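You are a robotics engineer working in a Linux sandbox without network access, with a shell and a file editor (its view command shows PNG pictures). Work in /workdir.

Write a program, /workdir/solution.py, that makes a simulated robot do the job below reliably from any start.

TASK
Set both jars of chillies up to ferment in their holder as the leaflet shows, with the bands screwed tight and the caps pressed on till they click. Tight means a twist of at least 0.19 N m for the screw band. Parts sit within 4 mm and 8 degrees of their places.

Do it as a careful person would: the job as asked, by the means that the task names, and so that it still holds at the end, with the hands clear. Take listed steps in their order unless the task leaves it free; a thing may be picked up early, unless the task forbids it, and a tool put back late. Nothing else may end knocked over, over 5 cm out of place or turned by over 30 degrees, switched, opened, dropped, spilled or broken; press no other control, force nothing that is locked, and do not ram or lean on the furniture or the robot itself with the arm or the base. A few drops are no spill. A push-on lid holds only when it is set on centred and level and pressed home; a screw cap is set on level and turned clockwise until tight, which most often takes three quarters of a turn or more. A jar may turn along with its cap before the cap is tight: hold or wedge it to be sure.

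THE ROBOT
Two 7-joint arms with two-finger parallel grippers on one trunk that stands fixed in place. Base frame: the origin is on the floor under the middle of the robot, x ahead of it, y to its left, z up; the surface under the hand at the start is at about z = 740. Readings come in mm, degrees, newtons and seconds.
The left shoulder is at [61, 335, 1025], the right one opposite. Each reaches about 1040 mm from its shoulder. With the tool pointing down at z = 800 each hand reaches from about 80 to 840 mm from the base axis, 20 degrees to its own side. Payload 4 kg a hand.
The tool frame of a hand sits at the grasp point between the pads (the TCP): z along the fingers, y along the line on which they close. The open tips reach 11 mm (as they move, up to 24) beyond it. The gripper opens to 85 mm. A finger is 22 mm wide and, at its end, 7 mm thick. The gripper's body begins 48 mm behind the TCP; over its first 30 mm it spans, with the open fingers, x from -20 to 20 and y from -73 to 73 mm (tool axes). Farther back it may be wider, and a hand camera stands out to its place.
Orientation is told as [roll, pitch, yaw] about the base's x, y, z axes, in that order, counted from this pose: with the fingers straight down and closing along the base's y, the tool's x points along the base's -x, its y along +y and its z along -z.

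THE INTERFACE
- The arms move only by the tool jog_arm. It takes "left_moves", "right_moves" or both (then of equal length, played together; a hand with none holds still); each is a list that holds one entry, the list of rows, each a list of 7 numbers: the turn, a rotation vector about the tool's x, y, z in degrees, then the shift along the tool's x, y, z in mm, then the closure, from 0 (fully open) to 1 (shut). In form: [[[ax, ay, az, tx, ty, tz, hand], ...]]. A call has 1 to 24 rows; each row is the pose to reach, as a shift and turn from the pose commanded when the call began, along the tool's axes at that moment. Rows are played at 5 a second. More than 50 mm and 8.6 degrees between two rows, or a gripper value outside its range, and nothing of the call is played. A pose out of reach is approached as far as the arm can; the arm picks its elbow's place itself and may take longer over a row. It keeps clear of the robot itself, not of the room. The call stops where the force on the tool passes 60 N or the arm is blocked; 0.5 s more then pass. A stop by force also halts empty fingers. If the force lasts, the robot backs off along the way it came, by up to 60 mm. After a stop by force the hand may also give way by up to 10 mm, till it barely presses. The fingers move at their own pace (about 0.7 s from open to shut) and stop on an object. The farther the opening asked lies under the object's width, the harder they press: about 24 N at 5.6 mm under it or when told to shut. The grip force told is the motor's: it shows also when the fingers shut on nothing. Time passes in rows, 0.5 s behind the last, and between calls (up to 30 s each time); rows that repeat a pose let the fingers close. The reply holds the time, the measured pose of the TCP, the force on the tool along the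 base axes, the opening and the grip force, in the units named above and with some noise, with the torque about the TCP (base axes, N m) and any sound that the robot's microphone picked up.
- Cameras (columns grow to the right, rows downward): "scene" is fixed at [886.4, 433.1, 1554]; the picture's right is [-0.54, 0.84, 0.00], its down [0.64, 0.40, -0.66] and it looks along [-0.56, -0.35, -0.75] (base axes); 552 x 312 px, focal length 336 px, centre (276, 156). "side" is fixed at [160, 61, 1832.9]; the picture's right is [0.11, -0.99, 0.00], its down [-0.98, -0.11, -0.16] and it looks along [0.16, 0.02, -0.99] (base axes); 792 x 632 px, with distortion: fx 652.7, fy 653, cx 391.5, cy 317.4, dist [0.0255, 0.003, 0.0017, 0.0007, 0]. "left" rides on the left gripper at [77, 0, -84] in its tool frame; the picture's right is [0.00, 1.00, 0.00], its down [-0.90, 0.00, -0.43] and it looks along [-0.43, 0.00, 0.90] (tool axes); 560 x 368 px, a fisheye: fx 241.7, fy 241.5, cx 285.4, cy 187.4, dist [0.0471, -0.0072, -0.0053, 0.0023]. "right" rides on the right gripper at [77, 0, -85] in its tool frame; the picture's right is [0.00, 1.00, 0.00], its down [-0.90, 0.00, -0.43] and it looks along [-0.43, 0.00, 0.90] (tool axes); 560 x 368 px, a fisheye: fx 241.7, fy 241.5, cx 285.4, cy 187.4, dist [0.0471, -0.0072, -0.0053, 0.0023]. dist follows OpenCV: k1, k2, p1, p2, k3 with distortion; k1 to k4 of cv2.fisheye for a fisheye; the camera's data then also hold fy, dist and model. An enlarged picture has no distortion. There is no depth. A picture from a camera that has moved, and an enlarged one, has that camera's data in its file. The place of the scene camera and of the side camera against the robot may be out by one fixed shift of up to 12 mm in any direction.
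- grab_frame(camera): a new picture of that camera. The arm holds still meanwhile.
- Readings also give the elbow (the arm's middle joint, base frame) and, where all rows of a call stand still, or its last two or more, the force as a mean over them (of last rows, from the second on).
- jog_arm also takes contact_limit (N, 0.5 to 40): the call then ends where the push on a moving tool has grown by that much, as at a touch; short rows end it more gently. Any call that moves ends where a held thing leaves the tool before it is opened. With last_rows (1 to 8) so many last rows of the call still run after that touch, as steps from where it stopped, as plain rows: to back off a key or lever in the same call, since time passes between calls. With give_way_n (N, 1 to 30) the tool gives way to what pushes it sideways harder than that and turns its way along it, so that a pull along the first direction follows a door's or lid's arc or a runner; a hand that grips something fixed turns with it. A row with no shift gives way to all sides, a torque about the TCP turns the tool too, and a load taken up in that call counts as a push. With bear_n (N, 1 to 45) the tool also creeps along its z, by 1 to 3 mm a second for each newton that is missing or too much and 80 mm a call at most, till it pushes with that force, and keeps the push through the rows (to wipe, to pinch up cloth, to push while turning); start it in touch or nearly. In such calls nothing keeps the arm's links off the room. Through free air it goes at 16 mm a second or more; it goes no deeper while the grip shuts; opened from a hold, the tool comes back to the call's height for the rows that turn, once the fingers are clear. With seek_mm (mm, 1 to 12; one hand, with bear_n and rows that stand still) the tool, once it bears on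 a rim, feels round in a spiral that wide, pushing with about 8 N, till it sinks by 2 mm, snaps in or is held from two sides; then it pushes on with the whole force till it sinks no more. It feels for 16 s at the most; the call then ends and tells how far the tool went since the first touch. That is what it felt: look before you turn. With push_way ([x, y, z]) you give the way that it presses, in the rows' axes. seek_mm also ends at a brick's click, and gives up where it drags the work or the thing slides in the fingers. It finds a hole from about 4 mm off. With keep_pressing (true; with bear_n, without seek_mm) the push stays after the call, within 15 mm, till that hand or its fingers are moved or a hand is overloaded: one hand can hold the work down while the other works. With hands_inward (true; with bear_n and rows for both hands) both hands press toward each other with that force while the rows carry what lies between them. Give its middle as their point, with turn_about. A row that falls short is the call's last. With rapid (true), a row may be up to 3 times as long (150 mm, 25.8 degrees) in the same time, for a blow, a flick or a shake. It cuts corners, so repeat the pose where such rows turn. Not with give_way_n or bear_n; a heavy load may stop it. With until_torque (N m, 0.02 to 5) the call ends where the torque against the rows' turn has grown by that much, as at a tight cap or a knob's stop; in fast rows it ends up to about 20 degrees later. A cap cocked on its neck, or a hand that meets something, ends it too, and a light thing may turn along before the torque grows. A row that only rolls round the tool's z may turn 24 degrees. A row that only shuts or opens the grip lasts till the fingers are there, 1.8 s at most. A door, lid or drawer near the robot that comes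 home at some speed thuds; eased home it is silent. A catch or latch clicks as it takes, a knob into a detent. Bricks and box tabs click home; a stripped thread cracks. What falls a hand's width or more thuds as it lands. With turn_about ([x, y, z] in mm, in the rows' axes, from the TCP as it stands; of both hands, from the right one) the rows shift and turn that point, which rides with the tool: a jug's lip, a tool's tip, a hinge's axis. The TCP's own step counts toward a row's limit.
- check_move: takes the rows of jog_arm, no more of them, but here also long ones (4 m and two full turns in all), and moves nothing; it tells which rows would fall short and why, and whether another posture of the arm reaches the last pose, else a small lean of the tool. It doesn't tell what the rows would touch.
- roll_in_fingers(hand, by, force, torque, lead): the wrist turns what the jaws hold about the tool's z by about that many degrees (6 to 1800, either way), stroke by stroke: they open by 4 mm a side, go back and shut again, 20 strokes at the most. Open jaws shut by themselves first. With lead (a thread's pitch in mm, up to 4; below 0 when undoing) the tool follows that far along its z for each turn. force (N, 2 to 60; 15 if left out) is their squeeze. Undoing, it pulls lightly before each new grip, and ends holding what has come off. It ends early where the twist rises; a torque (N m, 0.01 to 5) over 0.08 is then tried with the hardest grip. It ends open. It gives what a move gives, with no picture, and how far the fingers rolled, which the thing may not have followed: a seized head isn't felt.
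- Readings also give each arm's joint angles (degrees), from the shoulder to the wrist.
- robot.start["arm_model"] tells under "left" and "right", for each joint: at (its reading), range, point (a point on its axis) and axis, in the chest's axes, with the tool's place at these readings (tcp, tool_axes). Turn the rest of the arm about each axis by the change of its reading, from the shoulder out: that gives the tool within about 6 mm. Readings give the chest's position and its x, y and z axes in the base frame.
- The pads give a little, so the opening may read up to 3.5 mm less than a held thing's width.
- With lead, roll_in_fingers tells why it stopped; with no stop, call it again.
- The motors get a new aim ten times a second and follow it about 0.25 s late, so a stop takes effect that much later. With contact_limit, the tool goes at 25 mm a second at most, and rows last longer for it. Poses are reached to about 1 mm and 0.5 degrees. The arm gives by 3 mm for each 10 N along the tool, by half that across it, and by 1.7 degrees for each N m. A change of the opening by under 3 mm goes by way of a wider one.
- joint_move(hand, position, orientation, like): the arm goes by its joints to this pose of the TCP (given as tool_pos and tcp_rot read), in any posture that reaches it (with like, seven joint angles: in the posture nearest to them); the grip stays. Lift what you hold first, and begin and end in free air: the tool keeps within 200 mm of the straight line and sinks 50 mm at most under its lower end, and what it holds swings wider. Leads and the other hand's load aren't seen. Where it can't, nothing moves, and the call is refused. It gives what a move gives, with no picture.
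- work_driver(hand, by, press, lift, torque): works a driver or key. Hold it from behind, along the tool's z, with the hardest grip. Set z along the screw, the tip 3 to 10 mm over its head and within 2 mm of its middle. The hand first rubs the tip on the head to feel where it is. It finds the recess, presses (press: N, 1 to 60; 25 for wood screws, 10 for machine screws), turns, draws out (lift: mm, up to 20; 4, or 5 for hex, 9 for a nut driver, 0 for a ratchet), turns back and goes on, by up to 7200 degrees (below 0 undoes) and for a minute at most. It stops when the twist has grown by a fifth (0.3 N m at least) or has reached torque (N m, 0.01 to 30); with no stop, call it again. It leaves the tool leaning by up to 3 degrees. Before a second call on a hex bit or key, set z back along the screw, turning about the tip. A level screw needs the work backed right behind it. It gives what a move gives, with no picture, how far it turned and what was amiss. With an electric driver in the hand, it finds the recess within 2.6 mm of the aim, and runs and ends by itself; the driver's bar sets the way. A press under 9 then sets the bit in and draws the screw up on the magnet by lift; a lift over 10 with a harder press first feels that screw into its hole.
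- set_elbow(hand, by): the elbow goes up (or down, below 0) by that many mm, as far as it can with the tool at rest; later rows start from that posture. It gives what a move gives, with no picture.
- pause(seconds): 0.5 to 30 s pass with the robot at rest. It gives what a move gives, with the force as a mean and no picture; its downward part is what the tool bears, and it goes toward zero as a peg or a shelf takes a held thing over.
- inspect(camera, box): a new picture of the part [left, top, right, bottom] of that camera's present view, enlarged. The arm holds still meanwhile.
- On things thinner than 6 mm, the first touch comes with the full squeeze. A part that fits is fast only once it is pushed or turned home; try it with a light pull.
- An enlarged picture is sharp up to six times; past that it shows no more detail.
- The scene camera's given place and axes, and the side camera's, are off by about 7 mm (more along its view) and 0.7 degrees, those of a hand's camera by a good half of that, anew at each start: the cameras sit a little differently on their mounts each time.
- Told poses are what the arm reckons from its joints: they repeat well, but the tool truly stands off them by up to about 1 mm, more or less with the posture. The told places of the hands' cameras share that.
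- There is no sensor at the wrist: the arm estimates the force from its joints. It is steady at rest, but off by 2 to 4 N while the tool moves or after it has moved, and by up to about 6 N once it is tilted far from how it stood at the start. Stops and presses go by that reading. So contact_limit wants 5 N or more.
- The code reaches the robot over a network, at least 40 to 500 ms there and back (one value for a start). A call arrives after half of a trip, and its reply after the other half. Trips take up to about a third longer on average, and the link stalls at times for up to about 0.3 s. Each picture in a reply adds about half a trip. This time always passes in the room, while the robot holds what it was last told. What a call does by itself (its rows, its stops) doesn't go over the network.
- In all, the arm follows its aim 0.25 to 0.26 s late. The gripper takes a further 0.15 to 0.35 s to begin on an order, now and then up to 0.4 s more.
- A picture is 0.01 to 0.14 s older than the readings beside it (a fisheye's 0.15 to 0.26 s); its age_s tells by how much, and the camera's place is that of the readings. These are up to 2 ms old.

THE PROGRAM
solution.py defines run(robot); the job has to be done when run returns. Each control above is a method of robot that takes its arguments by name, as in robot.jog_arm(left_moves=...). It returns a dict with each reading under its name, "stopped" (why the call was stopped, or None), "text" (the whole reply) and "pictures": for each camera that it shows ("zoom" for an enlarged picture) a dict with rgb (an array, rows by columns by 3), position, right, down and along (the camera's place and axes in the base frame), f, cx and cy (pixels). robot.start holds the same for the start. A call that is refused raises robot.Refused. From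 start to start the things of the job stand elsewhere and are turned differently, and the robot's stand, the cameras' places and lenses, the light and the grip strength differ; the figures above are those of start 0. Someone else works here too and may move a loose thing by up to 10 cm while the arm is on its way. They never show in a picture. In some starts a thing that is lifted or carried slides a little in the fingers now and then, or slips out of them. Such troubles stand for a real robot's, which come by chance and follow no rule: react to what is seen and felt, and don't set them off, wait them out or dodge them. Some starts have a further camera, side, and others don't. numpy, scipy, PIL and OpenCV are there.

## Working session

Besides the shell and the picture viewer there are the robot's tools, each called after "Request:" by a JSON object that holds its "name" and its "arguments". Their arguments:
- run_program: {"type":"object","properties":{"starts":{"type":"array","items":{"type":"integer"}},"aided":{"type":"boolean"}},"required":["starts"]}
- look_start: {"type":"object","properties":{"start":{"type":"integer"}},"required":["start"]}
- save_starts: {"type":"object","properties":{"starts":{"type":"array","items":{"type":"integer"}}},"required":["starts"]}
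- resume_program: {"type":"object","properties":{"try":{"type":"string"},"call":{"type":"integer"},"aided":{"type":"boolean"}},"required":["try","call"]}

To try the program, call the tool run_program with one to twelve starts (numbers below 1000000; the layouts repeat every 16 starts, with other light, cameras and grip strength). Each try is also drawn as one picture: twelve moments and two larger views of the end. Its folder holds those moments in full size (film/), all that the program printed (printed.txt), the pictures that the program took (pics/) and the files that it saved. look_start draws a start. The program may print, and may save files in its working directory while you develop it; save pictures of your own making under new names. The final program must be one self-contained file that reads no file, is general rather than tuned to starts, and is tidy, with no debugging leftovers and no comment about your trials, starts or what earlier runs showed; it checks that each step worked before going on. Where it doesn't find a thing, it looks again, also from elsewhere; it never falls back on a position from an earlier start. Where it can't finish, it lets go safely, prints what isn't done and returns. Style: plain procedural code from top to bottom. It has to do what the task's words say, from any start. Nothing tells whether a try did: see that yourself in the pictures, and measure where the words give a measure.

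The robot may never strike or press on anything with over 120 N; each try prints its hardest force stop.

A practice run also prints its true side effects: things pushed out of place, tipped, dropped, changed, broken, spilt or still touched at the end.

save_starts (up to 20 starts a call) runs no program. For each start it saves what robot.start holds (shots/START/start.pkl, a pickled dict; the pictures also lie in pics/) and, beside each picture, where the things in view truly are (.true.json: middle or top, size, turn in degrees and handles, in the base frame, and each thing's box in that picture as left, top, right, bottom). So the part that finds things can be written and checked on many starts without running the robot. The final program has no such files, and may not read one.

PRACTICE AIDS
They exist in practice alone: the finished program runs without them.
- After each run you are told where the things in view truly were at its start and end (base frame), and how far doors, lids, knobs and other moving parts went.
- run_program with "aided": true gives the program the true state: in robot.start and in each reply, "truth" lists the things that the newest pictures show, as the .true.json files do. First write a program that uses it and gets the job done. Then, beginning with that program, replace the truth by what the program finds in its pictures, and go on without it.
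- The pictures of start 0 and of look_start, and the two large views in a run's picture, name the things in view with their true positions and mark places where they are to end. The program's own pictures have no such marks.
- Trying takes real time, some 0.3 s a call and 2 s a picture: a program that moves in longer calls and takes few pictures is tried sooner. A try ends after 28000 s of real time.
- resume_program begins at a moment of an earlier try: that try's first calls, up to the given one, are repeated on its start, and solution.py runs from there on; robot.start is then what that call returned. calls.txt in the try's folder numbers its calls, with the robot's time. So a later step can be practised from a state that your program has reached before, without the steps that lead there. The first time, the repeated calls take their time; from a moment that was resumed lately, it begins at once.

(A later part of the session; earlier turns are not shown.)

```bash
cd /workdir && ls runs/ runs/013_start0 && grep -n "" runs/013_start0/log.txt | sed -n 1,400p | cut -c1-230 | grep -A70 "===== .* band" | head -190
```

```text
runs/:
002_start0
003_start0
004_start0
004_start12
004_start3
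005_start1
005_start10
005_start11
005_start13
005_start15
005_start2
005_start7
006_start14
007_start14
007_start4
008_start14
008_start30
008_start46
009_start30
010_start30
011_start30
012_start30
013_start0
013_start12
013_start14
013_start3

runs/013_start0:
calls.txt
film
film.png
log.txt
pics
printed.txt
snaps.pkl
solution.py
state_104.pkl
state_123.pkl
state_142.pkl
state_162.pkl
state_182.pkl
state_254.pkl
state_344.pkl
state_363.pkl
state_37.pkl
state_383.pkl
state_419.pkl
state_438.pkl
state_469.pkl
state_56.pkl
217: 182  253.7 ===== red jar band
218: 183  253.7   grasp (array([ 290.1,  248.6,  772.7, -165. ,    0. ,   -0. ,    0. ]), 74) cpu 0.1
219: 184  256.8    mv l [ 289.7  248.5  858.4 -165.1    0.1    0.1] e [-0.4 -0.1  0.4] F [-1.3, 0.1, 1.3] Tz -0.08 w 74.1   
220: 185  256.8   loose 20 of 8 cpu 0.2
221: 186  256.8   CLOSE band [290.6 249.9 750.4] tilt 0.4 score 0.99 | err [-1.4  0.8  0.4] tilt 0 yaw -12.0 cpu 0.5
222: 187  256.8   grasp (array([ 290.6,  249.9,  772.7, -165. ,    0. ,   -0. ,    0. ]), 74) cpu 0.1
223: 188  259.2    mv l [ 289.9  250.2  797.9 -165.1    0.2    0.1] e [-0.7  0.3 -0.4] F [-1.4, 0.3, 1.3] Tz 0.05 w 74.1   
224: 190  261.5    mv l [ 290.3  250.3  772.8 -165.1   -0.2   -0.1] e [-0.3  0.3  0.1] F [-1.2, -0.1, 1.4] Tz 0.01 w 74.1 {'contact_limit': 8}  
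225: 191  263.4    mv l [ 290.4  250.3  772.9 -165.1   -0.3   -0.1] e  F [-1.2, 0.2, 1.1] Tz 0.01 w 56.8   
226: 192  264.4    mv l [ 290.4  249.8  802.8 -165.1   -0.3   -0.2] e [-0.1 -0.3  0. ] F [-0.6, 0.6, 0.0] Tz 0.02 w 56.8   
227: 193  267.5    mv l [ 430.2  116.   940.4 -180.     0.2    0.1] e [-0.   0.1 -0.6] F [-2.2, -0.2, 1.0] Tz -0.13 w 56.8   
228: 193  267.5   prior [ 0.1 -0.  22.9] [-0.   0.3]
229: 194  267.5   HELD band [430.4 117.  918.6] tilt 0.6 score 0.82 | err [-1.6  0.9  0.6] tilt 1 yaw -26.0 tool [ 0.2 -0.9 21.8] [-0.3  0.4]
230: 195  267.5   TARGET [468.1 115.9] pocket [468.2 115.9]
231: 196  269.6    mv l [ 468.1  115.3  906.2 -180.1   -0.5    0.3] e [ 0.1  0.2 -0.7] F [-1.3, -0.1, 2.3] Tz -0.12 w 56.8   
232: 197  272.3    mv l [ 468.2  115.   880.3 -180.1   -0.4    0.3] e [ 0.2 -0.2  3. ] F [-2.1, 0.2, 3.3] Tz 0.15 w 56.8 {'contact_limit': 6} stopped in row 10 (left hand): the force on the tool changed by as muc 
233: 197  272.3   LOWER above 3.4 foot [468.3 115.8  96.4]
234: 198  273.7    mv l [ 468.2  115.   880.3 -180.1   -0.4    0.3] e  F [-1.7, -0.3, 2.6] Tz 0.06 w 69.9   
235: 199  274.9    mv l [ 468.1  115.5  915.3 -180.1   -0.5    0.2] e [-0.1  0.5  0. ] F [-1.4, -0.3, 1.0] Tz 0.09 w 69.9   
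236: 200  276.4    mv l [ 453.7  115.8  942.5 -180.1   -0.2   -0.1] e [ 0.8 -0.1  0. ] F [-1.8, 1.5, 0.9] Tz 0.04 w 69.9   
237: 201  276.4   PLACED band [468.2 115.7 857.7] tilt 0.5 score 0.99 | err [-1.8  0.7 -0.3] tilt 0 yaw -26.0 shift [ 0.1 -0.2 -0.3]
238: 202  280.5    mv l [468.5 116.3 902.5 -78.2   0.1   0.1] e [ 0.3  0.6 -0.2] F [-1.9, -0.5, 2.2] Tz -0.07 w 72.0   
239: 203  281.9    mv l [468.5 115.5 880.7 -78.4   0.1   0.1] e [ 0.3 -0.2 -0. ] F [-1.7, -0.8, 1.9] Tz 0.05 w 72.0   
240: 204  283.7    mv l [468.4 115.3 880.8 -78.3   0.1   0.1] e  F [-1.2, -0.9, 1.8] Tz -0.19 w 56.4   
241: 205  290.8    mv l [ 467.2  114.7  877.5 -328.4    0.1   -0.1] e [-1.1 -0.9 -3.2] F [-3.0, 1.5, 9.4] Tz 0.0 w 56.4 {'bear_n': 8}  
242: 206  292.5    mv l [ 467.   114.8  877.5 -328.4   -0.    -0.1] e  F [-1.4, 0.3, 1.6] Tz 0.02 w 72.5   
243: 208  300.4    mv l [468.2 116.2 900.  -77.9   0.   -0.1] e [-0.   0.5  0.6] F [-2.0, 0.6, 0.7] Tz 0.01 w 72.5   
244: 209  301.8    mv l [468.  116.3 877.2 -78.2   0.   -0.1] e [-0.2  0.6 -0.2] F [-0.9, 0.3, 2.0] Tz -0.08 w 72.5   
245: 210  303.9    mv l [468.1 116.3 877.5 -78.1   0.   -0.1] e  F [-0.9, 0.5, 1.5] Tz -0.06 w 55.9   
246: 211  310.9    mv l [ 468.   114.4  874.  -328.3    0.    -0.2] e [-0.2 -1.5 -3.4] F [-2.1, -0.5, 7.6] Tz 0.08 w 55.2 {'bear_n': 8}  
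247: 212  312.8    mv l [ 468.   114.3  874.  -328.3    0.    -0.2] e  F [-0.9, 0.7, 2.0] Tz -0.04 w 72.5   
248: 214  320.8    mv l [468.7 115.6 896.  -78.    0.1  -0.2] e [ 0.5 -0.1  0.1] F [-1.3, 0.3, 1.3] Tz 0.03 w 72.5   
249: 215  322.1    mv l [468.9 115.8 873.6 -78.3   0.1  -0.2] e [ 0.7  0.1 -0.3] F [-0.8, 0.2, 1.5] Tz 0.02 w 72.5   
250: 216  323.9    mv l [469.1 115.8 873.9 -78.3   0.1  -0.2] e  F [-1.1, 0.5, 1.4] Tz -0.12 w 56.8   
251: 217  330.9    mv l [ 468.2  115.7  868.9 -328.4    0.1   -0.3] e [-0.2 -0.  -4.9] F [-3.0, 0.6, 7.2] Tz 0.1 w 55.2 {'bear_n': 8}  
252: 218  332.7    mv l [ 468.1  115.7  868.8 -328.4    0.1   -0.3] e  F [-1.1, 1.2, 1.3] Tz 0.05 w 72.5   
253: 220  340.7    mv l [468.9 115.9 893.7 -78.1  -0.    0.2] e [ 0.7  0.2 -2. ] F [-1.5, 0.4, 0.8] Tz -0.02 w 72.5   
254: 221  342.1    mv l [469.  115.8 871.6 -78.2   0.1   0.2] e [ 0.8  0.1 -2.1] F [-0.4, 0.2, 0.4] Tz -0.08 w 72.5   
255: 222  344.1    mv l [469.2 115.7 871.9 -78.2  -0.    0.2] e  F [-0.8, 0.5, 0.3] Tz 0.02 w 56.8   
256: 223  351.1    mv l [ 468.3  115.4  867.  -328.2    0.    -0. ] e [-0.2 -0.3 -6.1] F [-3.0, -2.1, 6.5] Tz 0.03 w 55.2 {'bear_n': 8}  
257: 224  352.9    mv l [ 468.2  115.4  867.  -328.2    0.1   -0.1] e  F [-1.3, -1.0, -0.2] Tz 0.01 w 72.5   
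258: 226  360.9    mv l [469.2 116.  893.8 -78.2   0.2   0.5] e [ 1.   0.3 -1.9] F [-1.7, -0.4, 1.9] Tz -0.06 w 72.5   
259: 227  362.3    mv l [468.7 116.4 871.5 -78.3   0.2   0.5] e [ 0.5  0.7 -2.2] F [-2.2, -0.6, 2.3] Tz 0.09 w 72.5   
260: 228  364.1    mv l [469.1 116.5 872.  -78.3   0.2   0.6] e  F [-1.2, -0.2, 1.4] Tz -0.09 w 56.8   
261: 229  371.1    mv l [ 467.6  115.2  868.2 -328.4   -0.     0.2] e [-0.8 -0.7 -4.9] F [-1.7, -2.1, 8.1] Tz 0.05 w 55.2 {'bear_n': 8}  
262: 230  372.9    mv l [ 467.5  115.1  868.2 -328.4    0.     0.1] e  F [0.1, 0.6, 2.3] Tz 0.0 w 72.5   
263: 232  380.8    mv l [468.1 115.  896.1 -78.5   0.   -0.1] e [-0.1 -0.7  0.4] F [-0.5, 0.1, 2.5] Tz -0.07 w 72.5   
264: 233  382.2    mv l [467.9 115.1 874.2 -78.5   0.   -0.1] e [-0.3 -0.6  0.5] F [-1.4, -0.8, 1.4] Tz 0.16 w 72.5   
265: 234  384.2    mv l [468.4 115.2 874.6 -78.5  -0.1  -0.1] e  F [-1.0, -0.6, 0.9] Tz 0.01 w 56.8   
266: 235  391.2    mv l [ 468.1  115.3  870.5 -328.5    0.    -0.4] e [-0.  -0.2 -3.4] F [-0.6, 0.0, 6.3] Tz 0.14 w 55.2 {'bear_n': 8}  
267: 236  393.0    mv l [ 468.   115.2  870.5 -328.8    0.    -0.4] e  F [-2.2, 0.1, 1.0] Tz 0.03 w 72.5   
268: 238  400.9    mv l [467.8 115.7 892.8 -77.9   0.    0.3] e [-0.4 -0.  -2.9] F [-1.0, -0.4, 1.1] Tz -0.02 w 72.5   
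269: 239  402.3    mv l [467.8 115.8 871.  -78.1   0.    0.4] e [-0.4  0.1 -2.7] F [-1.3, -0.2, 2.0] Tz -0.02 w 72.5   
270: 240  404.1    mv l [468.5 115.7 871.9 -78.1  -0.    0.2] e  F [-0.9, 0.2, 4.1] Tz -0.01 w 56.8   
271: 241  411.1    mv l [ 467.9  115.2  867.2 -328.2    0.    -0. ] e [-0.2 -0.5 -5.7] F [-1.6, -1.2, 8.1] Tz -0.02 w 55.2 {'bear_n': 8}  
272: 242  412.9    mv l [ 467.8  115.2  867.1 -328.4    0.    -0. ] e  F [-1.3, 0.1, 1.4] Tz 0.0 w 72.5   
273: 243  414.0    mv l [ 468.   115.4  900.5 -328.4   -0.    -0.1] e [ 0.1  0.2 -1.7] F [-2.0, -0.8, 0.5] Tz 0.14 w 72.5   
274: 244  415.6    mv l [ 481.5  124.3  933.8 -328.4    0.     0.4] e [ 0.3  0.6 -1.7] F [-1.8, -0.4, 0.4] Tz -0.02 w 72.5   
275: 245  415.6   PLACED band [467.2 115.5 851.6] tilt 0.6 score 0.93 | err [-1.7  0.6 -0.4] tilt 0 yaw 77.0 shift [-1.1 -0.2  0.6]
276: 246  415.6   YAWS [('red jar', 147.0), ('band', 77.0)]
277: 247  421.2    mv l [ 467.4  116.   919.2 -168.6   -0.3    0.3] e [ 0.2  0.5 -0.6] F [-2.1, -0.2, 1.9] Tz -0.02 w 36.3   
278: 248  422.1    mv l [ 467.2  115.3  898.5 -168.2    0.3    0.3] e [ 0.  -0.2 -1.3] F [-2.7, 0.5, 1.8] Tz 0.04 w 36.3   
279: 249  423.9    mv l [ 467.4  115.3  890.7 -168.2    0.3    0.3] e [ 0.2 -0.2  4.9] F [-1.8, 0.7, 3.1] Tz 0.03 w 36.3 {'contact_limit': 6} stopped in row 5 (left hand): the force on the tool changed by as much 
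280: 250  425.5    mv l [ 467.6  115.   890.2 -168.2    0.2   -0.4] e  F [-6.3, 3.4, 28.3] Tz 0.0 w 37.3 {'bear_n': 30}  
281: 251  427.3    mv l [ 469.6  114.2  890.9 -181.6    0.3   -0.2] e [ 2.  -0.8  0.7] F [-2.4, 1.3, 4.5] Tz -0.01 w 34.5 {'bear_n': 30, 'until_torque': 0.4} stopped in row 4 (left hand): the torque grew by the amount asked; the 
282: 252  428.4    mv l [ 469.8  112.8  890.3 -181.8   -0.    -0.2] e  F [-2.5, -0.3, 3.4] Tz 0.05 w 36.8 {'bear_n': 3}  
283: 253  429.8    mv l [ 469.4  114.4  923.8 -181.7    0.2   -0.3] e [-0.4  1.6 -1.5] F [-1.1, 0.0, 1.0] Tz 0.04 w 36.3   
284: 253  429.8   TIGHT True
285: 254  429.8   YAWS [('red jar', 142.0), ('band', 72.0)]
286: 254  429.8 ===== green jar band
287: 255  434.0    mv l [ 301.   480.2 1079.9 -181.9    0.     0.1] e [ 1.   0.2 -0.1] F [-0.6, 0.6, 1.9] Tz 0.01 w 36.3   
288: 256  434.0   grasp (array([ 339.9, -166.3,  772.7, -180. ,    0. ,   -0. ,    0. ]), 74) cpu 0.1
289: 257  438.0    mv r [ 338.9 -165.9  857.5 -180.    -0.2    0.2] e [-1.   0.4 -0.5] F [0.1, -1.0, 0.0] Tz 0.16 w 74.3   
290: 258  438.0   loose 19 of 7 cpu 0.3
291: 259  438.0   CLOSE band [ 341.2 -168.7  750.8] tilt 0.5 score 0.99 | err [ 0.2 -0.7  0.8] tilt 0 yaw 38.0 cpu 0.5
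292: 260  438.0   grasp (array([ 341.2, -168.7,  772.7, -180. ,    0. ,   -0. ,    0. ]), 74) cpu 0.1
293: 261  440.3    mv r [ 340.3 -169.1  798.6 -180.    -0.1   -0. ] e [-0.9 -0.4 -0.1] F [0.7, -0.1, 0.1] Tz 0.11 w 74.3   
294: 263  442.4    mv r [ 340.4 -169.6  772.9 -179.9   -0.1   -0. ] e [-0.8 -0.6  0.2] F [2.3, -1.0, 0.9] Tz 0.14 w 74.3 {'contact_limit': 8}  
295: 264  444.3    mv r [ 340.9 -169.3  773.  -180.    -0.1   -0. ] e  F [0.2, -2.7, -0.4] Tz 0.06 w 56.4   
296: 265  445.3    mv r [ 340.6 -169.4  803.6 -179.9   -0.1   -0. ] e [-0.3 -0.2  0.8] F [0.1, -2.2, 0.9] Tz -0.04 w 56.4   
297: 266  448.4    mv r [ 431.4    6.   940.6 -179.9   -0.1    0.1] e [ 0.6  0.1 -0.4] F [0.9, -0.8, -0.1] Tz 0.0 w 56.4   
298: 266  448.4   prior [ 0.3 -0.  23. ] [0.  0.1]
299: 267  448.4   HELD band [432.    5.7 918.9] tilt 0.3 score 0.98 | err [ 1.  -1.2  0.9] tilt 0 yaw 38.0 tool [ 0.7  0.2 21.7] [-0.3  0. ]
300: 268  448.4   TARGET [470.8   3.9] pocket [468.8   5.9]
301: 269  450.5    mv r [ 469.7    3.9  906.4 -179.9   -0.1   -0. ] e [-0.6 -0.2 -0.3] F [-0.2, -2.0, 0.4] Tz 0.13 w 56.4   
302: 270  453.3    mv r [ 470.2    3.6  880.3 -179.9   -0.1   -0. ] e [ 0.1 -0.5  3.5] F [-1.9, -3.1, 0.4] Tz 0.1 w 56.4 {'contact_limit': 6} stopped in row 10 (right hand): the force on the tool changed by as mu 
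303: 270  453.3   LOWER above 3.6 foot [470.9   3.3  96.6]
304: 271  454.9    mv r [ 470.2    3.6  880.3 -179.9   -0.1   -0. ] e  F [-1.9, -2.4, 0.8] Tz 0.13 w 70.4   
305: 272  456.1    mv r [ 470.     4.   915.2 -179.9    0.    -0. ] e [-0.2  0.4 -0.1] F [0.3, -2.6, 0.9] Tz 0.0 w 70.4   
306: 273  457.6    mv r [ 455.8    4.2  942.4 -179.9   -0.1   -0. ] e [ 0.2  0.3 -0.1] F [-1.0, -5.1, 0.0] Tz 0.15 w 70.4   
307: 274  457.6   PLACED band [470.8   3.5 858.1] tilt 0.4 score 0.97 | err [ 0.8 -1.6  0.1] tilt 0 yaw 38.0 shift [ 0.  -0.4  0.1]
308: 276  463.9    mv r [471.7   3.3 902.8 -10.5   0.4   0.3] e [ 0.9 -0.2  0.1] F [-0.8, -2.0, 2.5] Tz 0.07 w 72.5   
309: 277  465.2    mv r [471.1   3.9 880.3 -10.6   0.3   0.4] e [ 0.3  0.4 -0.4] F [0.7, -2.4, -1.1] Tz 0.17 w 72.5   
310: 278  467.3    mv r [471.    3.5 880.4 -10.6   0.4   0.3] e  F [0.1, -2.5, -1.5] Tz 0.19 w 55.9   
311: 279  474.4    mv r [ 471.3    5.1  876.4 -260.4    0.2    0.1] e [ 0.4  1.5 -4.2] F [-1.8, -1.3, 8.1] Tz 0.16 w 55.2 {'bear_n': 8}  
312: 280  476.2    mv r [ 471.3    5.2  876.5 -260.6    0.2    0.1] e  F [-0.8, -1.0, -0.3] Tz 0.12 w 72.5   
313: 282  484.1    mv r [471.2   2.6 898.5 -10.1   0.2   0.1] e [ 0.4 -0.9 -0.2] F [-0.5, -0.9, 1.3] Tz 0.1 w 72.5   
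314: 283  485.4    mv r [470.5   2.9 876.5 -10.2   0.1   0.1] e [-0.3 -0.6 -0.2] F [-0.1, -1.9, 0.7] Tz 0.16 w 72.5   
315: 284  487.5    mv r [470.8   3.2 877.2 -10.2   0.2   0.1] e  F [0.5, -0.4, -0.9] Tz 0.13 w 56.8   
316: 285  494.5    mv r [ 471.9    4.1  873.7 -260.1    0.2   -0.2] e [ 1.2  0.8 -3. ] F [-1.1, -3.2, 7.4] Tz 0.07 w 56.8 {'bear_n': 8}  
317: 286  496.3    mv r [ 471.9    4.   873.7 -260.2    0.2   -0.2] e  F [1.2, -1.5, 1.5] Tz 0.08 w 72.0   
318: 288  504.2    mv r [471.5   3.4 897.1 -10.7   0.3   0.1] e [ 0.7 -0.1  1.4] F [0.1, -2.0, -0.3] Tz 0.04 w 72.0   
319: 289  505.5    mv r [471.3   3.8 874.7 -10.9   0.3   0.1] e [0.5 0.3 1. ] F [0.6, -2.8, 0.5] Tz -0.03 w 71.5   
320: 290  507.4    mv r [471.4   3.9 875.1 -10.9   0.5   0.1] e  F [0.1, -2.9, 0.4] Tz 0.04 w 56.8   
321: 291  514.4    mv r [ 471.6    4.   869.2 -260.5    0.3    0.1] e [ 0.6  0.4 -4.8] F [-1.9, -4.8, 7.3] Tz 0.09 w 56.8 {'bear_n': 8}  
322: 292  516.2    mv r [ 471.6    4.   869.2 -260.8    0.3    0.1] e  F [-0.3, -3.1, 1.8] Tz 0.02 w 72.0   
323: 294  524.1    mv r [470.8   3.5 892.5 -10.6  -0.   -0.2] e [-0.   0.  -3.2] F [1.1, -1.7, 0.5] Tz 0.07 w 72.0   
324: 295  525.4    mv r [470.8   3.4 873.6 -10.5  -0.4   0.3] e [-0.  -0.1 -0.1] F [-1.7, -0.5, 1.8] Tz 0.05 w 72.0   
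325: 296  527.5    mv r [470.6   3.5 873.5 -10.5  -0.5   0.3] e  F [-2.5, 0.9, 0.8] Tz 0.04 w 55.9   
326: 297  534.5    mv r [ 470.8    3.8  869.8 -260.5    0.    -0.1] e [-0.   0.3 -3.9] F [0.9, -0.8, 6.8] Tz 0.07 w 55.2 {'bear_n': 8}  
327: 298  536.7    mv r [ 470.8    3.8  869.7 -260.6    0.    -0. ] e  F [-0.5, -0.9, 0.3] Tz 0.08 w 72.5   
328: 300  544.7    mv r [470.9   2.6 892.9 -10.4  -0.3   0.5] e [ 0.1 -0.9 -2.8] F [-1.0, -1.8, 0.5] Tz 0.09 w 72.5   
329: 301  546.0    mv r [470.3   2.2 870.6 -10.4  -0.3   0.5] e [-0.5 -1.3 -3.1] F [-1.3, -2.7, 1.0] Tz 0.0 w 72.5   
330: 302  548.1    mv r [470.4   3.  871.2 -10.4  -0.2   0.4] e  F [0.3, -3.4, -1.0] Tz 0.08 w 56.8   
331: 303  555.1    mv r [ 471.3    3.3  865.4 -260.3   -0.     0.2] e [ 1.   1.1 -5.2] F [1.9, -1.0, 8.7] Tz 0.17 w 55.2 {'bear_n': 8}  
332: 304  557.3    mv r [ 471.3    3.3  865.4 -260.3   -0.     0.2] e  F [0.2, -0.2, -1.1] Tz 0.02 w 72.5   
333: 306  565.2    mv r [471.2   3.6 896.1 -10.3   0.4   0. ] e [0.4 0.1 0.4] F [0.3, -2.7, -0.1] Tz 0.02 w 72.5   
334: 307  566.6    mv r [470.    4.  873.6 -10.5   0.4   0.1] e [-0.8  0.5 -0.1] F [-0.9, -0.3, -0.4] Tz 0.07 w 72.5   
335: 308  568.8    mv r [470.    3.6 874.  -10.5   0.5   0.1] e  F [0.2, -0.4, -0.1] Tz 0.02 w 56.8   
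336: 309  575.8    mv r [ 471.2    4.2  868.4 -260.4    0.3   -0.1] e [ 0.6  0.6 -5.3] F [0.4, -0.7, 6.6] Tz 0.07 w 55.2 {'bear_n': 8}  
337: 310  577.6    mv r [ 471.2    4.1  868.5 -260.5    0.3   -0.1] e  F [-0.4, -1.2, 0.6] Tz -0.02 w 72.5   
338: 312  585.5    mv r [470.2   2.5 892.8 -10.4   0.   -0. ] e [-0.6 -1.  -2.9] F [-0.5, -1.7, 1.5] Tz 0.02 w 72.5   
339: 313  586.9    mv r [470.3   4.4 873.2 -10.6  -0.1   0. ] e [-0.5  0.9 -0.5] F [-0.8, -2.1, -0.3] Tz 0.03 w 72.5   
340: 314  588.9    mv r [470.4   4.6 873.6 -10.6  -0.1   0.2] e  F [-0.5, -2.1, 0.4] Tz 0.03 w 56.8   
341: 315  596.1    mv r [ 471.3    3.9  868.9 -260.8    0.1    0. ] e [ 0.5  0.4 -4.8] F [-1.0, -2.7, 5.1] Tz 0.08 w 55.2 {'bear_n': 8}  
342: 316  597.9    mv r [ 471.3    3.9  868.9 -260.9    0.1    0. ] e  F [-0.7, -2.7, -0.7] Tz 0.01 w 72.5   
343: 317  599.1    mv r [ 470.4    4.6  901.7 -260.6   -0.     0.2] e [-0.9  0.7 -2.2] F [-1.0, -3.9, -0.4] Tz -0.03 w 72.5   
344: 318  600.6    mv r [ 468.    18.8  933.1 -260.6   -0.     0.3] e [-0.4  0.4 -2.4] F [0.4, -2.6, -0.9] Tz 0.08 w 72.5   
345: 319  600.6   PLACED band [471.6   3.1 852. ] tilt 0.3 score 0.90 | err [ 0.6 -0.8  0. ] tilt 0 yaw 115.0 shift [ 0.8 -0.3  1. ]
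346: 320  600.6   YAWS [('green jar', -61.0), ('band', 115.0)]
347: 321  606.2    mv r [ 471.5    3.1  917.9 -100.5   -0.1   -0.2] e [-0.1 -0.  -1.9] F [0.6, -1.6, 0.2] Tz 0.03 w 36.3   
348: 322  607.2    mv r [ 471.5    3.3  898.4 -100.5   -0.1   -0.2] e [-0.1  0.2 -1.4] F [-1.8, -2.0, 1.1] Tz 0.12 w 36.3   
349: 323  608.9    mv r [ 471.1    3.1  890.4 -100.6   -0.1   -0.2] e [-0.5 -0.   4.6] F [0.2, -1.3, 2.5] Tz 0.11 w 36.3 {'contact_limit': 6} stopped in row 5 (right hand): the force on the tool changed by as muc 
350: 324  610.6    mv r [ 472.1    3.1  890.  -100.6    0.1    0.1] e  F [-7.2, -7.6, 26.4] Tz 0.19 w 37.5 {'bear_n': 30}  
351: 325  615.0    mv r [ 476.7    5.1  889.3 -160.     0.2   -1.3] e [ 4.6  2.  -0.7] F [-1.6, -2.4, 29.4] Tz 0.36 w 38.0 {'bear_n': 30, 'until_torque': 0.4}  
352: 327  617.7    mv r [ 472.3    5.3  890.4 -160.4   -0.    -0.2] e  F [-1.5, 0.5, 3.7] Tz 0.07 w 36.3 {'bear_n': 3}  
353: 327  617.7    mv r [ 472.3    5.3  890.4 -160.4   -0.    -0.2] e  F [-1.5, 0.5, 3.7] Tz 0.07 w 36.3 {'bear_n': 3}  
354: 328  619.0    mv r [ 472.9    2.7  922.1 -160.4   -0.4   -0.3] e [ 0.6 -2.6 -3.3] F [-0.6, -0.4, 1.4] Tz -0.02 w 35.6   
355: 329  622.0    mv r [ 471.8    3.2  919.9 -100.5    0.2   -0. ] e [0.2 0.1 0.1] F [0.2, -3.5, 0.6] Tz 0.07 w 35.6   
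356: 330  622.9    mv r [ 472.1    3.5  899.1 -100.5    0.2   -0. ] e [ 0.5  0.4 -0.7] F [-0.9, 0.7, -0.8] Tz 0.18 w 35.6   
```

```bash
cd /workdir && sed -n 356,372p runs/013_start0/log.txt | cut -c1-260; echo; grep -A12 "YAWS" runs/013_start12/log.txt | cut -c1-250 | head -70; sed -n 248,254p runs/013_start0/calls.txt | cut -c1-400
```

```text
 330  622.9    mv r [ 472.1    3.5  899.1 -100.5    0.2   -0. ] e [ 0.5  0.4 -0.7] F [-0.9, 0.7, -0.8] Tz 0.18 w 35.6   
 331  624.5    mv r [ 471.4    3.3  890.5 -100.5    0.2   -0. ] e [-0.2  0.2  4.7] F [0.4, -2.4, 2.5] Tz 0.12 w 35.6 {'contact_limit': 6} stopped in row 5 (right hand): the force on the tool changed by as muc 
 332  626.3    mv r [ 472.9    4.   889.9 -100.4    0.3    0.2] e  F [-5.8, -7.4, 29.5] Tz 0.19 w 37.5 {'bear_n': 34}  
 333  631.3    mv r [ 479.9    6.2  889.1 -159.8    0.7   -1.7] e [ 7.   2.2 -0.8] F [2.4, -5.1, 32.3] Tz 0.39 w 38.4 {'bear_n': 34, 'until_torque': 0.4}  
 334  633.0    mv r [ 476.7    4.4  890.9 -160.7    0.4   -0.8] e  F [2.7, -2.3, 9.7] Tz 0.1 w 36.8 {'bear_n': 3}  
 336  635.4    mv r [ 477.     4.5  924.5 -160.6    0.    -0.7] e [ 0.3  0.1 -1.4] F [-1.1, -0.7, -1.2] Tz -0.04 w 35.6   
 336  635.4    mv r [ 477.     4.5  924.5 -160.6    0.    -0.7] e [ 0.3  0.1 -1.4] F [-1.1, -0.7, -1.2] Tz -0.04 w 35.6   
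 337  638.4    mv r [ 471.3    3.1  919.1 -100.7   -0.    -0.2] e [-0.3 -0.  -0.7] F [0.2, -2.6, 3.0] Tz 0.11 w 35.6   
 338  639.3    mv r [ 471.3    2.9  899.2 -100.7   -0.1   -0.2] e [-0.3 -0.2 -0.6] F [-1.5, -1.0, -0.1] Tz 0.06 w 35.6   
 339  641.0    mv r [ 471.9    2.9  890.5 -100.7   -0.1   -0.2] e [ 0.3 -0.2  4.7] F [0.4, -3.6, 1.2] Tz 0.1 w 35.6 {'contact_limit': 6} stopped in row 5 (right hand): the force on the tool changed by as muc 
 340  642.8    mv r [ 472.6    3.1  890.2 -100.7    0.1   -0.1] e  F [-3.2, -7.8, 27.9] Tz 0.07 w 37.3 {'bear_n': 38}  
 341  645.1    mv r [ 475.2    5.2  889.  -117.9    0.3   -0.3] e [ 2.6  2.1 -1.2] F [0.0, -2.1, -0.4] Tz 0.1 w 49.2 {'bear_n': 38, 'until_torque': 0.4} stopped in row 5 (right hand): the torque grew by the amount asked; th 
 342  646.2    mv r [ 474.1    6.5  890.3 -117.8    0.7   -0.5] e  F [-0.9, -1.8, 4.7] Tz 0.08 w 36.8 {'bear_n': 3}  
 343  647.6    mv r [ 474.6    5.8  922.8 -117.8    0.7   -0.5] e [ 0.5 -0.7 -2.5] F [0.7, -4.1, 1.5] Tz 0.02 w 36.3   
 343  647.6   TIGHT True
 344  647.6   YAWS [('green jar', -100.0), ('band', 72.0)]
 344  647.6 ===== green jar cup

 226  503.7   YAWS [('red jar', -71.0), ('band', -163.0)]
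 227  510.7    mv l [ 568.5   63.8  918.6 -168.    -0.1    0.3] e [ 0.2 -0.1 -1.2] F [-0.9, 1.4, 1.2] Tz 0.05 w 36.4   
 228  512.0    mv l [ 567.9   63.8  899.  -168.    -0.1    0.3] e [-0.4 -0.1 -0.8] F [-1.0, 1.4, 2.0] Tz 0.02 w 36.4   
 229  514.1    mv l [ 568.4   63.7  890.6 -168.    -0.1    0.3] e [ 0.1 -0.2  4.8] F [-1.8, 1.1, 3.0] Tz -0.03 w 36.4 {'contact_limit': 6} stopped in row 5 (left hand): the force on the tool changed by as much 
 230  516.2    mv l [ 568.7   62.9  890.3 -167.9    0.2   -0.3] e  F [-7.0, 3.3, 25.1] Tz -0.01 w 36.7 {'bear_n': 30}  
 231  518.3    mv l [ 570.9   62.   890.8 -180.8   -0.3   -0.9] e [ 2.2 -0.9  0.5] F [-1.4, 1.1, 4.7] Tz 0.0 w 34.3 {'bear_n': 30, 'until_torque': 0.4} stopped in row 4 (left hand): the torque grew by the amount asked; the 
 232  519.8    mv l [ 571.4   62.5  890.8 -180.6   -0.1   -0.9] e  F [-1.7, 1.1, 3.4] Tz 0.0 w 34.7 {'bear_n': 3}  
 233  521.5    mv l [ 571.3   62.7  926.1 -180.7   -0.4   -0.7] e [-0.1  0.2  0.3] F [0.3, 1.8, 1.0] Tz -0.01 w 36.0   
 233  521.5   TIGHT True
 234  521.5   YAWS [('red jar', -81.0), ('band', -174.0)]
 234  521.5 ===== green jar band
 235  526.3    mv l [ 301.3  481.5 1079.6 -180.8   -0.2   -0.2] e [ 1.3  1.5 -0.4] F [-1.2, 0.4, 1.5] Tz 0.0 w 36.0   
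 236  526.3   grasp (array([ 561.2, -354.6,  772.7, -180. ,    0. ,   -0. ,    0. ]), 74) cpu 0.1
 237  530.7    mv r [ 562.2 -355.2  857.3 -180.     0.2    0.1] e [ 1.  -0.6 -0.7] F [-1.0, 1.1, 1.0] Tz -0.05 w 74.1   
 238  530.7   loose 14 of 7 cpu 1.0
 239  530.7   CLOSE band [ 562.8 -354.2  750.6] tilt 0.3 score 0.97 | err [-0.2 -0.2  0.6] tilt 0 yaw 72.0 cpu 1.3
 240  530.7   grasp (array([ 562.8, -354.2,  772.7, -180. ,    0. ,   -0. ,    0. ]), 74) cpu 0.1
 241  535.5    mv r [ 563.2 -354.7  798.1 -180.     0.2    0.1] e [ 0.4 -0.5 -0.4] F [0.6, -0.2, 0.5] Tz -0.02 w 74.1   
 243  538.5    mv r [ 563.3 -353.8  771.8 -180.     0.2    0.1] e [ 0.4  0.4 -0.9] F [-0.2, 0.1, 2.0] Tz -0.16 w 74.1 {'contact_limit': 8}  
 244  540.9    mv r [ 563.4 -353.9  772.3 -180.     0.1    0.1] e  F [0.1, -0.3, 1.5] Tz -0.18 w 55.8   
 245  542.2    mv r [ 563.6 -354.2  802.5 -180.     0.2   -0. ] e [ 0.6 -0.1  0. ] F [0.1, 1.2, -1.1] Tz -0.02 w 55.8   
 246  546.4    mv r [ 531.4  -45.6  939.9 -180.     0.2    0.1] e [-0.5 -0.1 -0.5] F [1.6, 0.5, -0.7] Tz -0.01 w 55.8   
--
 299  716.2   YAWS [('green jar', -102.0), ('band', 165.0)]
 300  723.2    mv r [ 569.6  -44.9  919.2 -109.9    0.2    0.2] e [ 0.2  0.  -0.6] F [-0.5, 0.3, -0.6] Tz -0.01 w 36.4   
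 301  724.5    mv r [ 569.7  -44.8  899.1 -110.     0.1    0.2] e [ 0.3  0.1 -0.7] F [1.6, 0.8, 1.5] Tz 0.02 w 36.4   
 302  726.7    mv r [ 569.6  -44.8  890.9 -110.     0.1    0.2] e [0.2 0.1 5.1] F [2.2, -0.6, 1.5] Tz -0.03 w 36.4 {'contact_limit': 6} stopped in row 5 (right hand): the force on the tool changed by as muc 
 303  728.7    mv r [ 570.4  -44.2  890.8 -110.3    0.2   -0.1] e  F [-4.6, -3.2, 24.9] Tz -0.05 w 36.4 {'bear_n': 30}  
 304  730.9    mv r [ 572.   -43.2  891.  -123.5    0.5   -0.6] e [1.6 1.  0.2] F [0.0, -1.1, 3.6] Tz 0.05 w 35.7 {'bear_n': 30, 'until_torque': 0.4} stopped in row 4 (right hand): the torque grew by the amount asked; th 
 305  732.4    mv r [ 572.   -43.2  891.  -123.5    0.5   -0.6] e  F [0.5, -0.5, 3.4] Tz 0.02 w 35.7 {'bear_n': 3}  
 306  734.2    mv r [ 572.3  -42.5  925.7 -123.5    0.4   -0.6] e [ 0.3  0.7 -0.3] F [-0.6, 0.1, -0.2] Tz -0.05 w 35.4   
 306  734.2   TIGHT True
 307  734.2   YAWS [('green jar', -104.0), ('band', 161.0)]
 307  734.2 ===== green jar cup
 307  734.2   grasp None cpu 0.1
 307  734.2 PRINT green jar: no clear grasp of the cup was found
 308  736.5    mv r [ 572.3  -43.1  965.7 -123.4    0.5   -0.7] e [ 0.2 -0.1 -0.2] F [-1.0, 0.6, -0.3] Tz -0.07 w 35.4   
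 308  736.5   grasp None cpu 0.0
 308  736.5 PRINT green jar: no clear grasp of the cup was found
 309  738.0    mv r [ 572.7  -43.4 1005.3 -123.4    0.4   -0.6] e [ 0.5 -0.4 -0.5] F [-0.5, -1.3, -0.7] Tz -0.15 w 35.4   
 310  742.5    mv r [ 302.4 -480.2 1079.3 -123.2    0.1   -0.1] e [ 2.4 -0.2 -0.7] F [-2.7, 2.0, 0.9] Tz -0.05 w 35.4   
 310  742.5   grasp None cpu 0.1
 310  742.5 PRINT green jar: no clear grasp of the cup was found
 311  744.0    mv l [ 300.9  481.1 1120.5 -180.8   -0.1   -0.2] e [0.5 0.7 0.6] F [0.1, 1.0, 1.1] Tz 0.04 w 36.0   
 311  744.0   grasp None cpu 0.0
248 422.1 s jog_arm
249 423.9 s jog_arm
250 425.5 s jog_arm
251 427.3 s jog_arm
252 428.4 s jog_arm
253 429.8 s jog_arm
254 429.8 s inspect
```

```bash
cd /workdir && for r in 009 010 011 012; do echo == $r; cat runs/${r}_start30/printed.txt | cut -c1-220 | head -60; done; ls dev
```

```text
== 009
== 010
== 011
== 012
a_head.py
b_vis.py
build.sh
c_arm.py
cal.pkl
d_task.py
lg.sh
mont.py
off.py
t_cal.py
t_close.py
t_col.py
t_dim.py
t_dim0.py
t_fing.py
t_j.py
t_surv.py
v0.py
x_core.py
x_mech.py
x_run.py
z_debug.py
```

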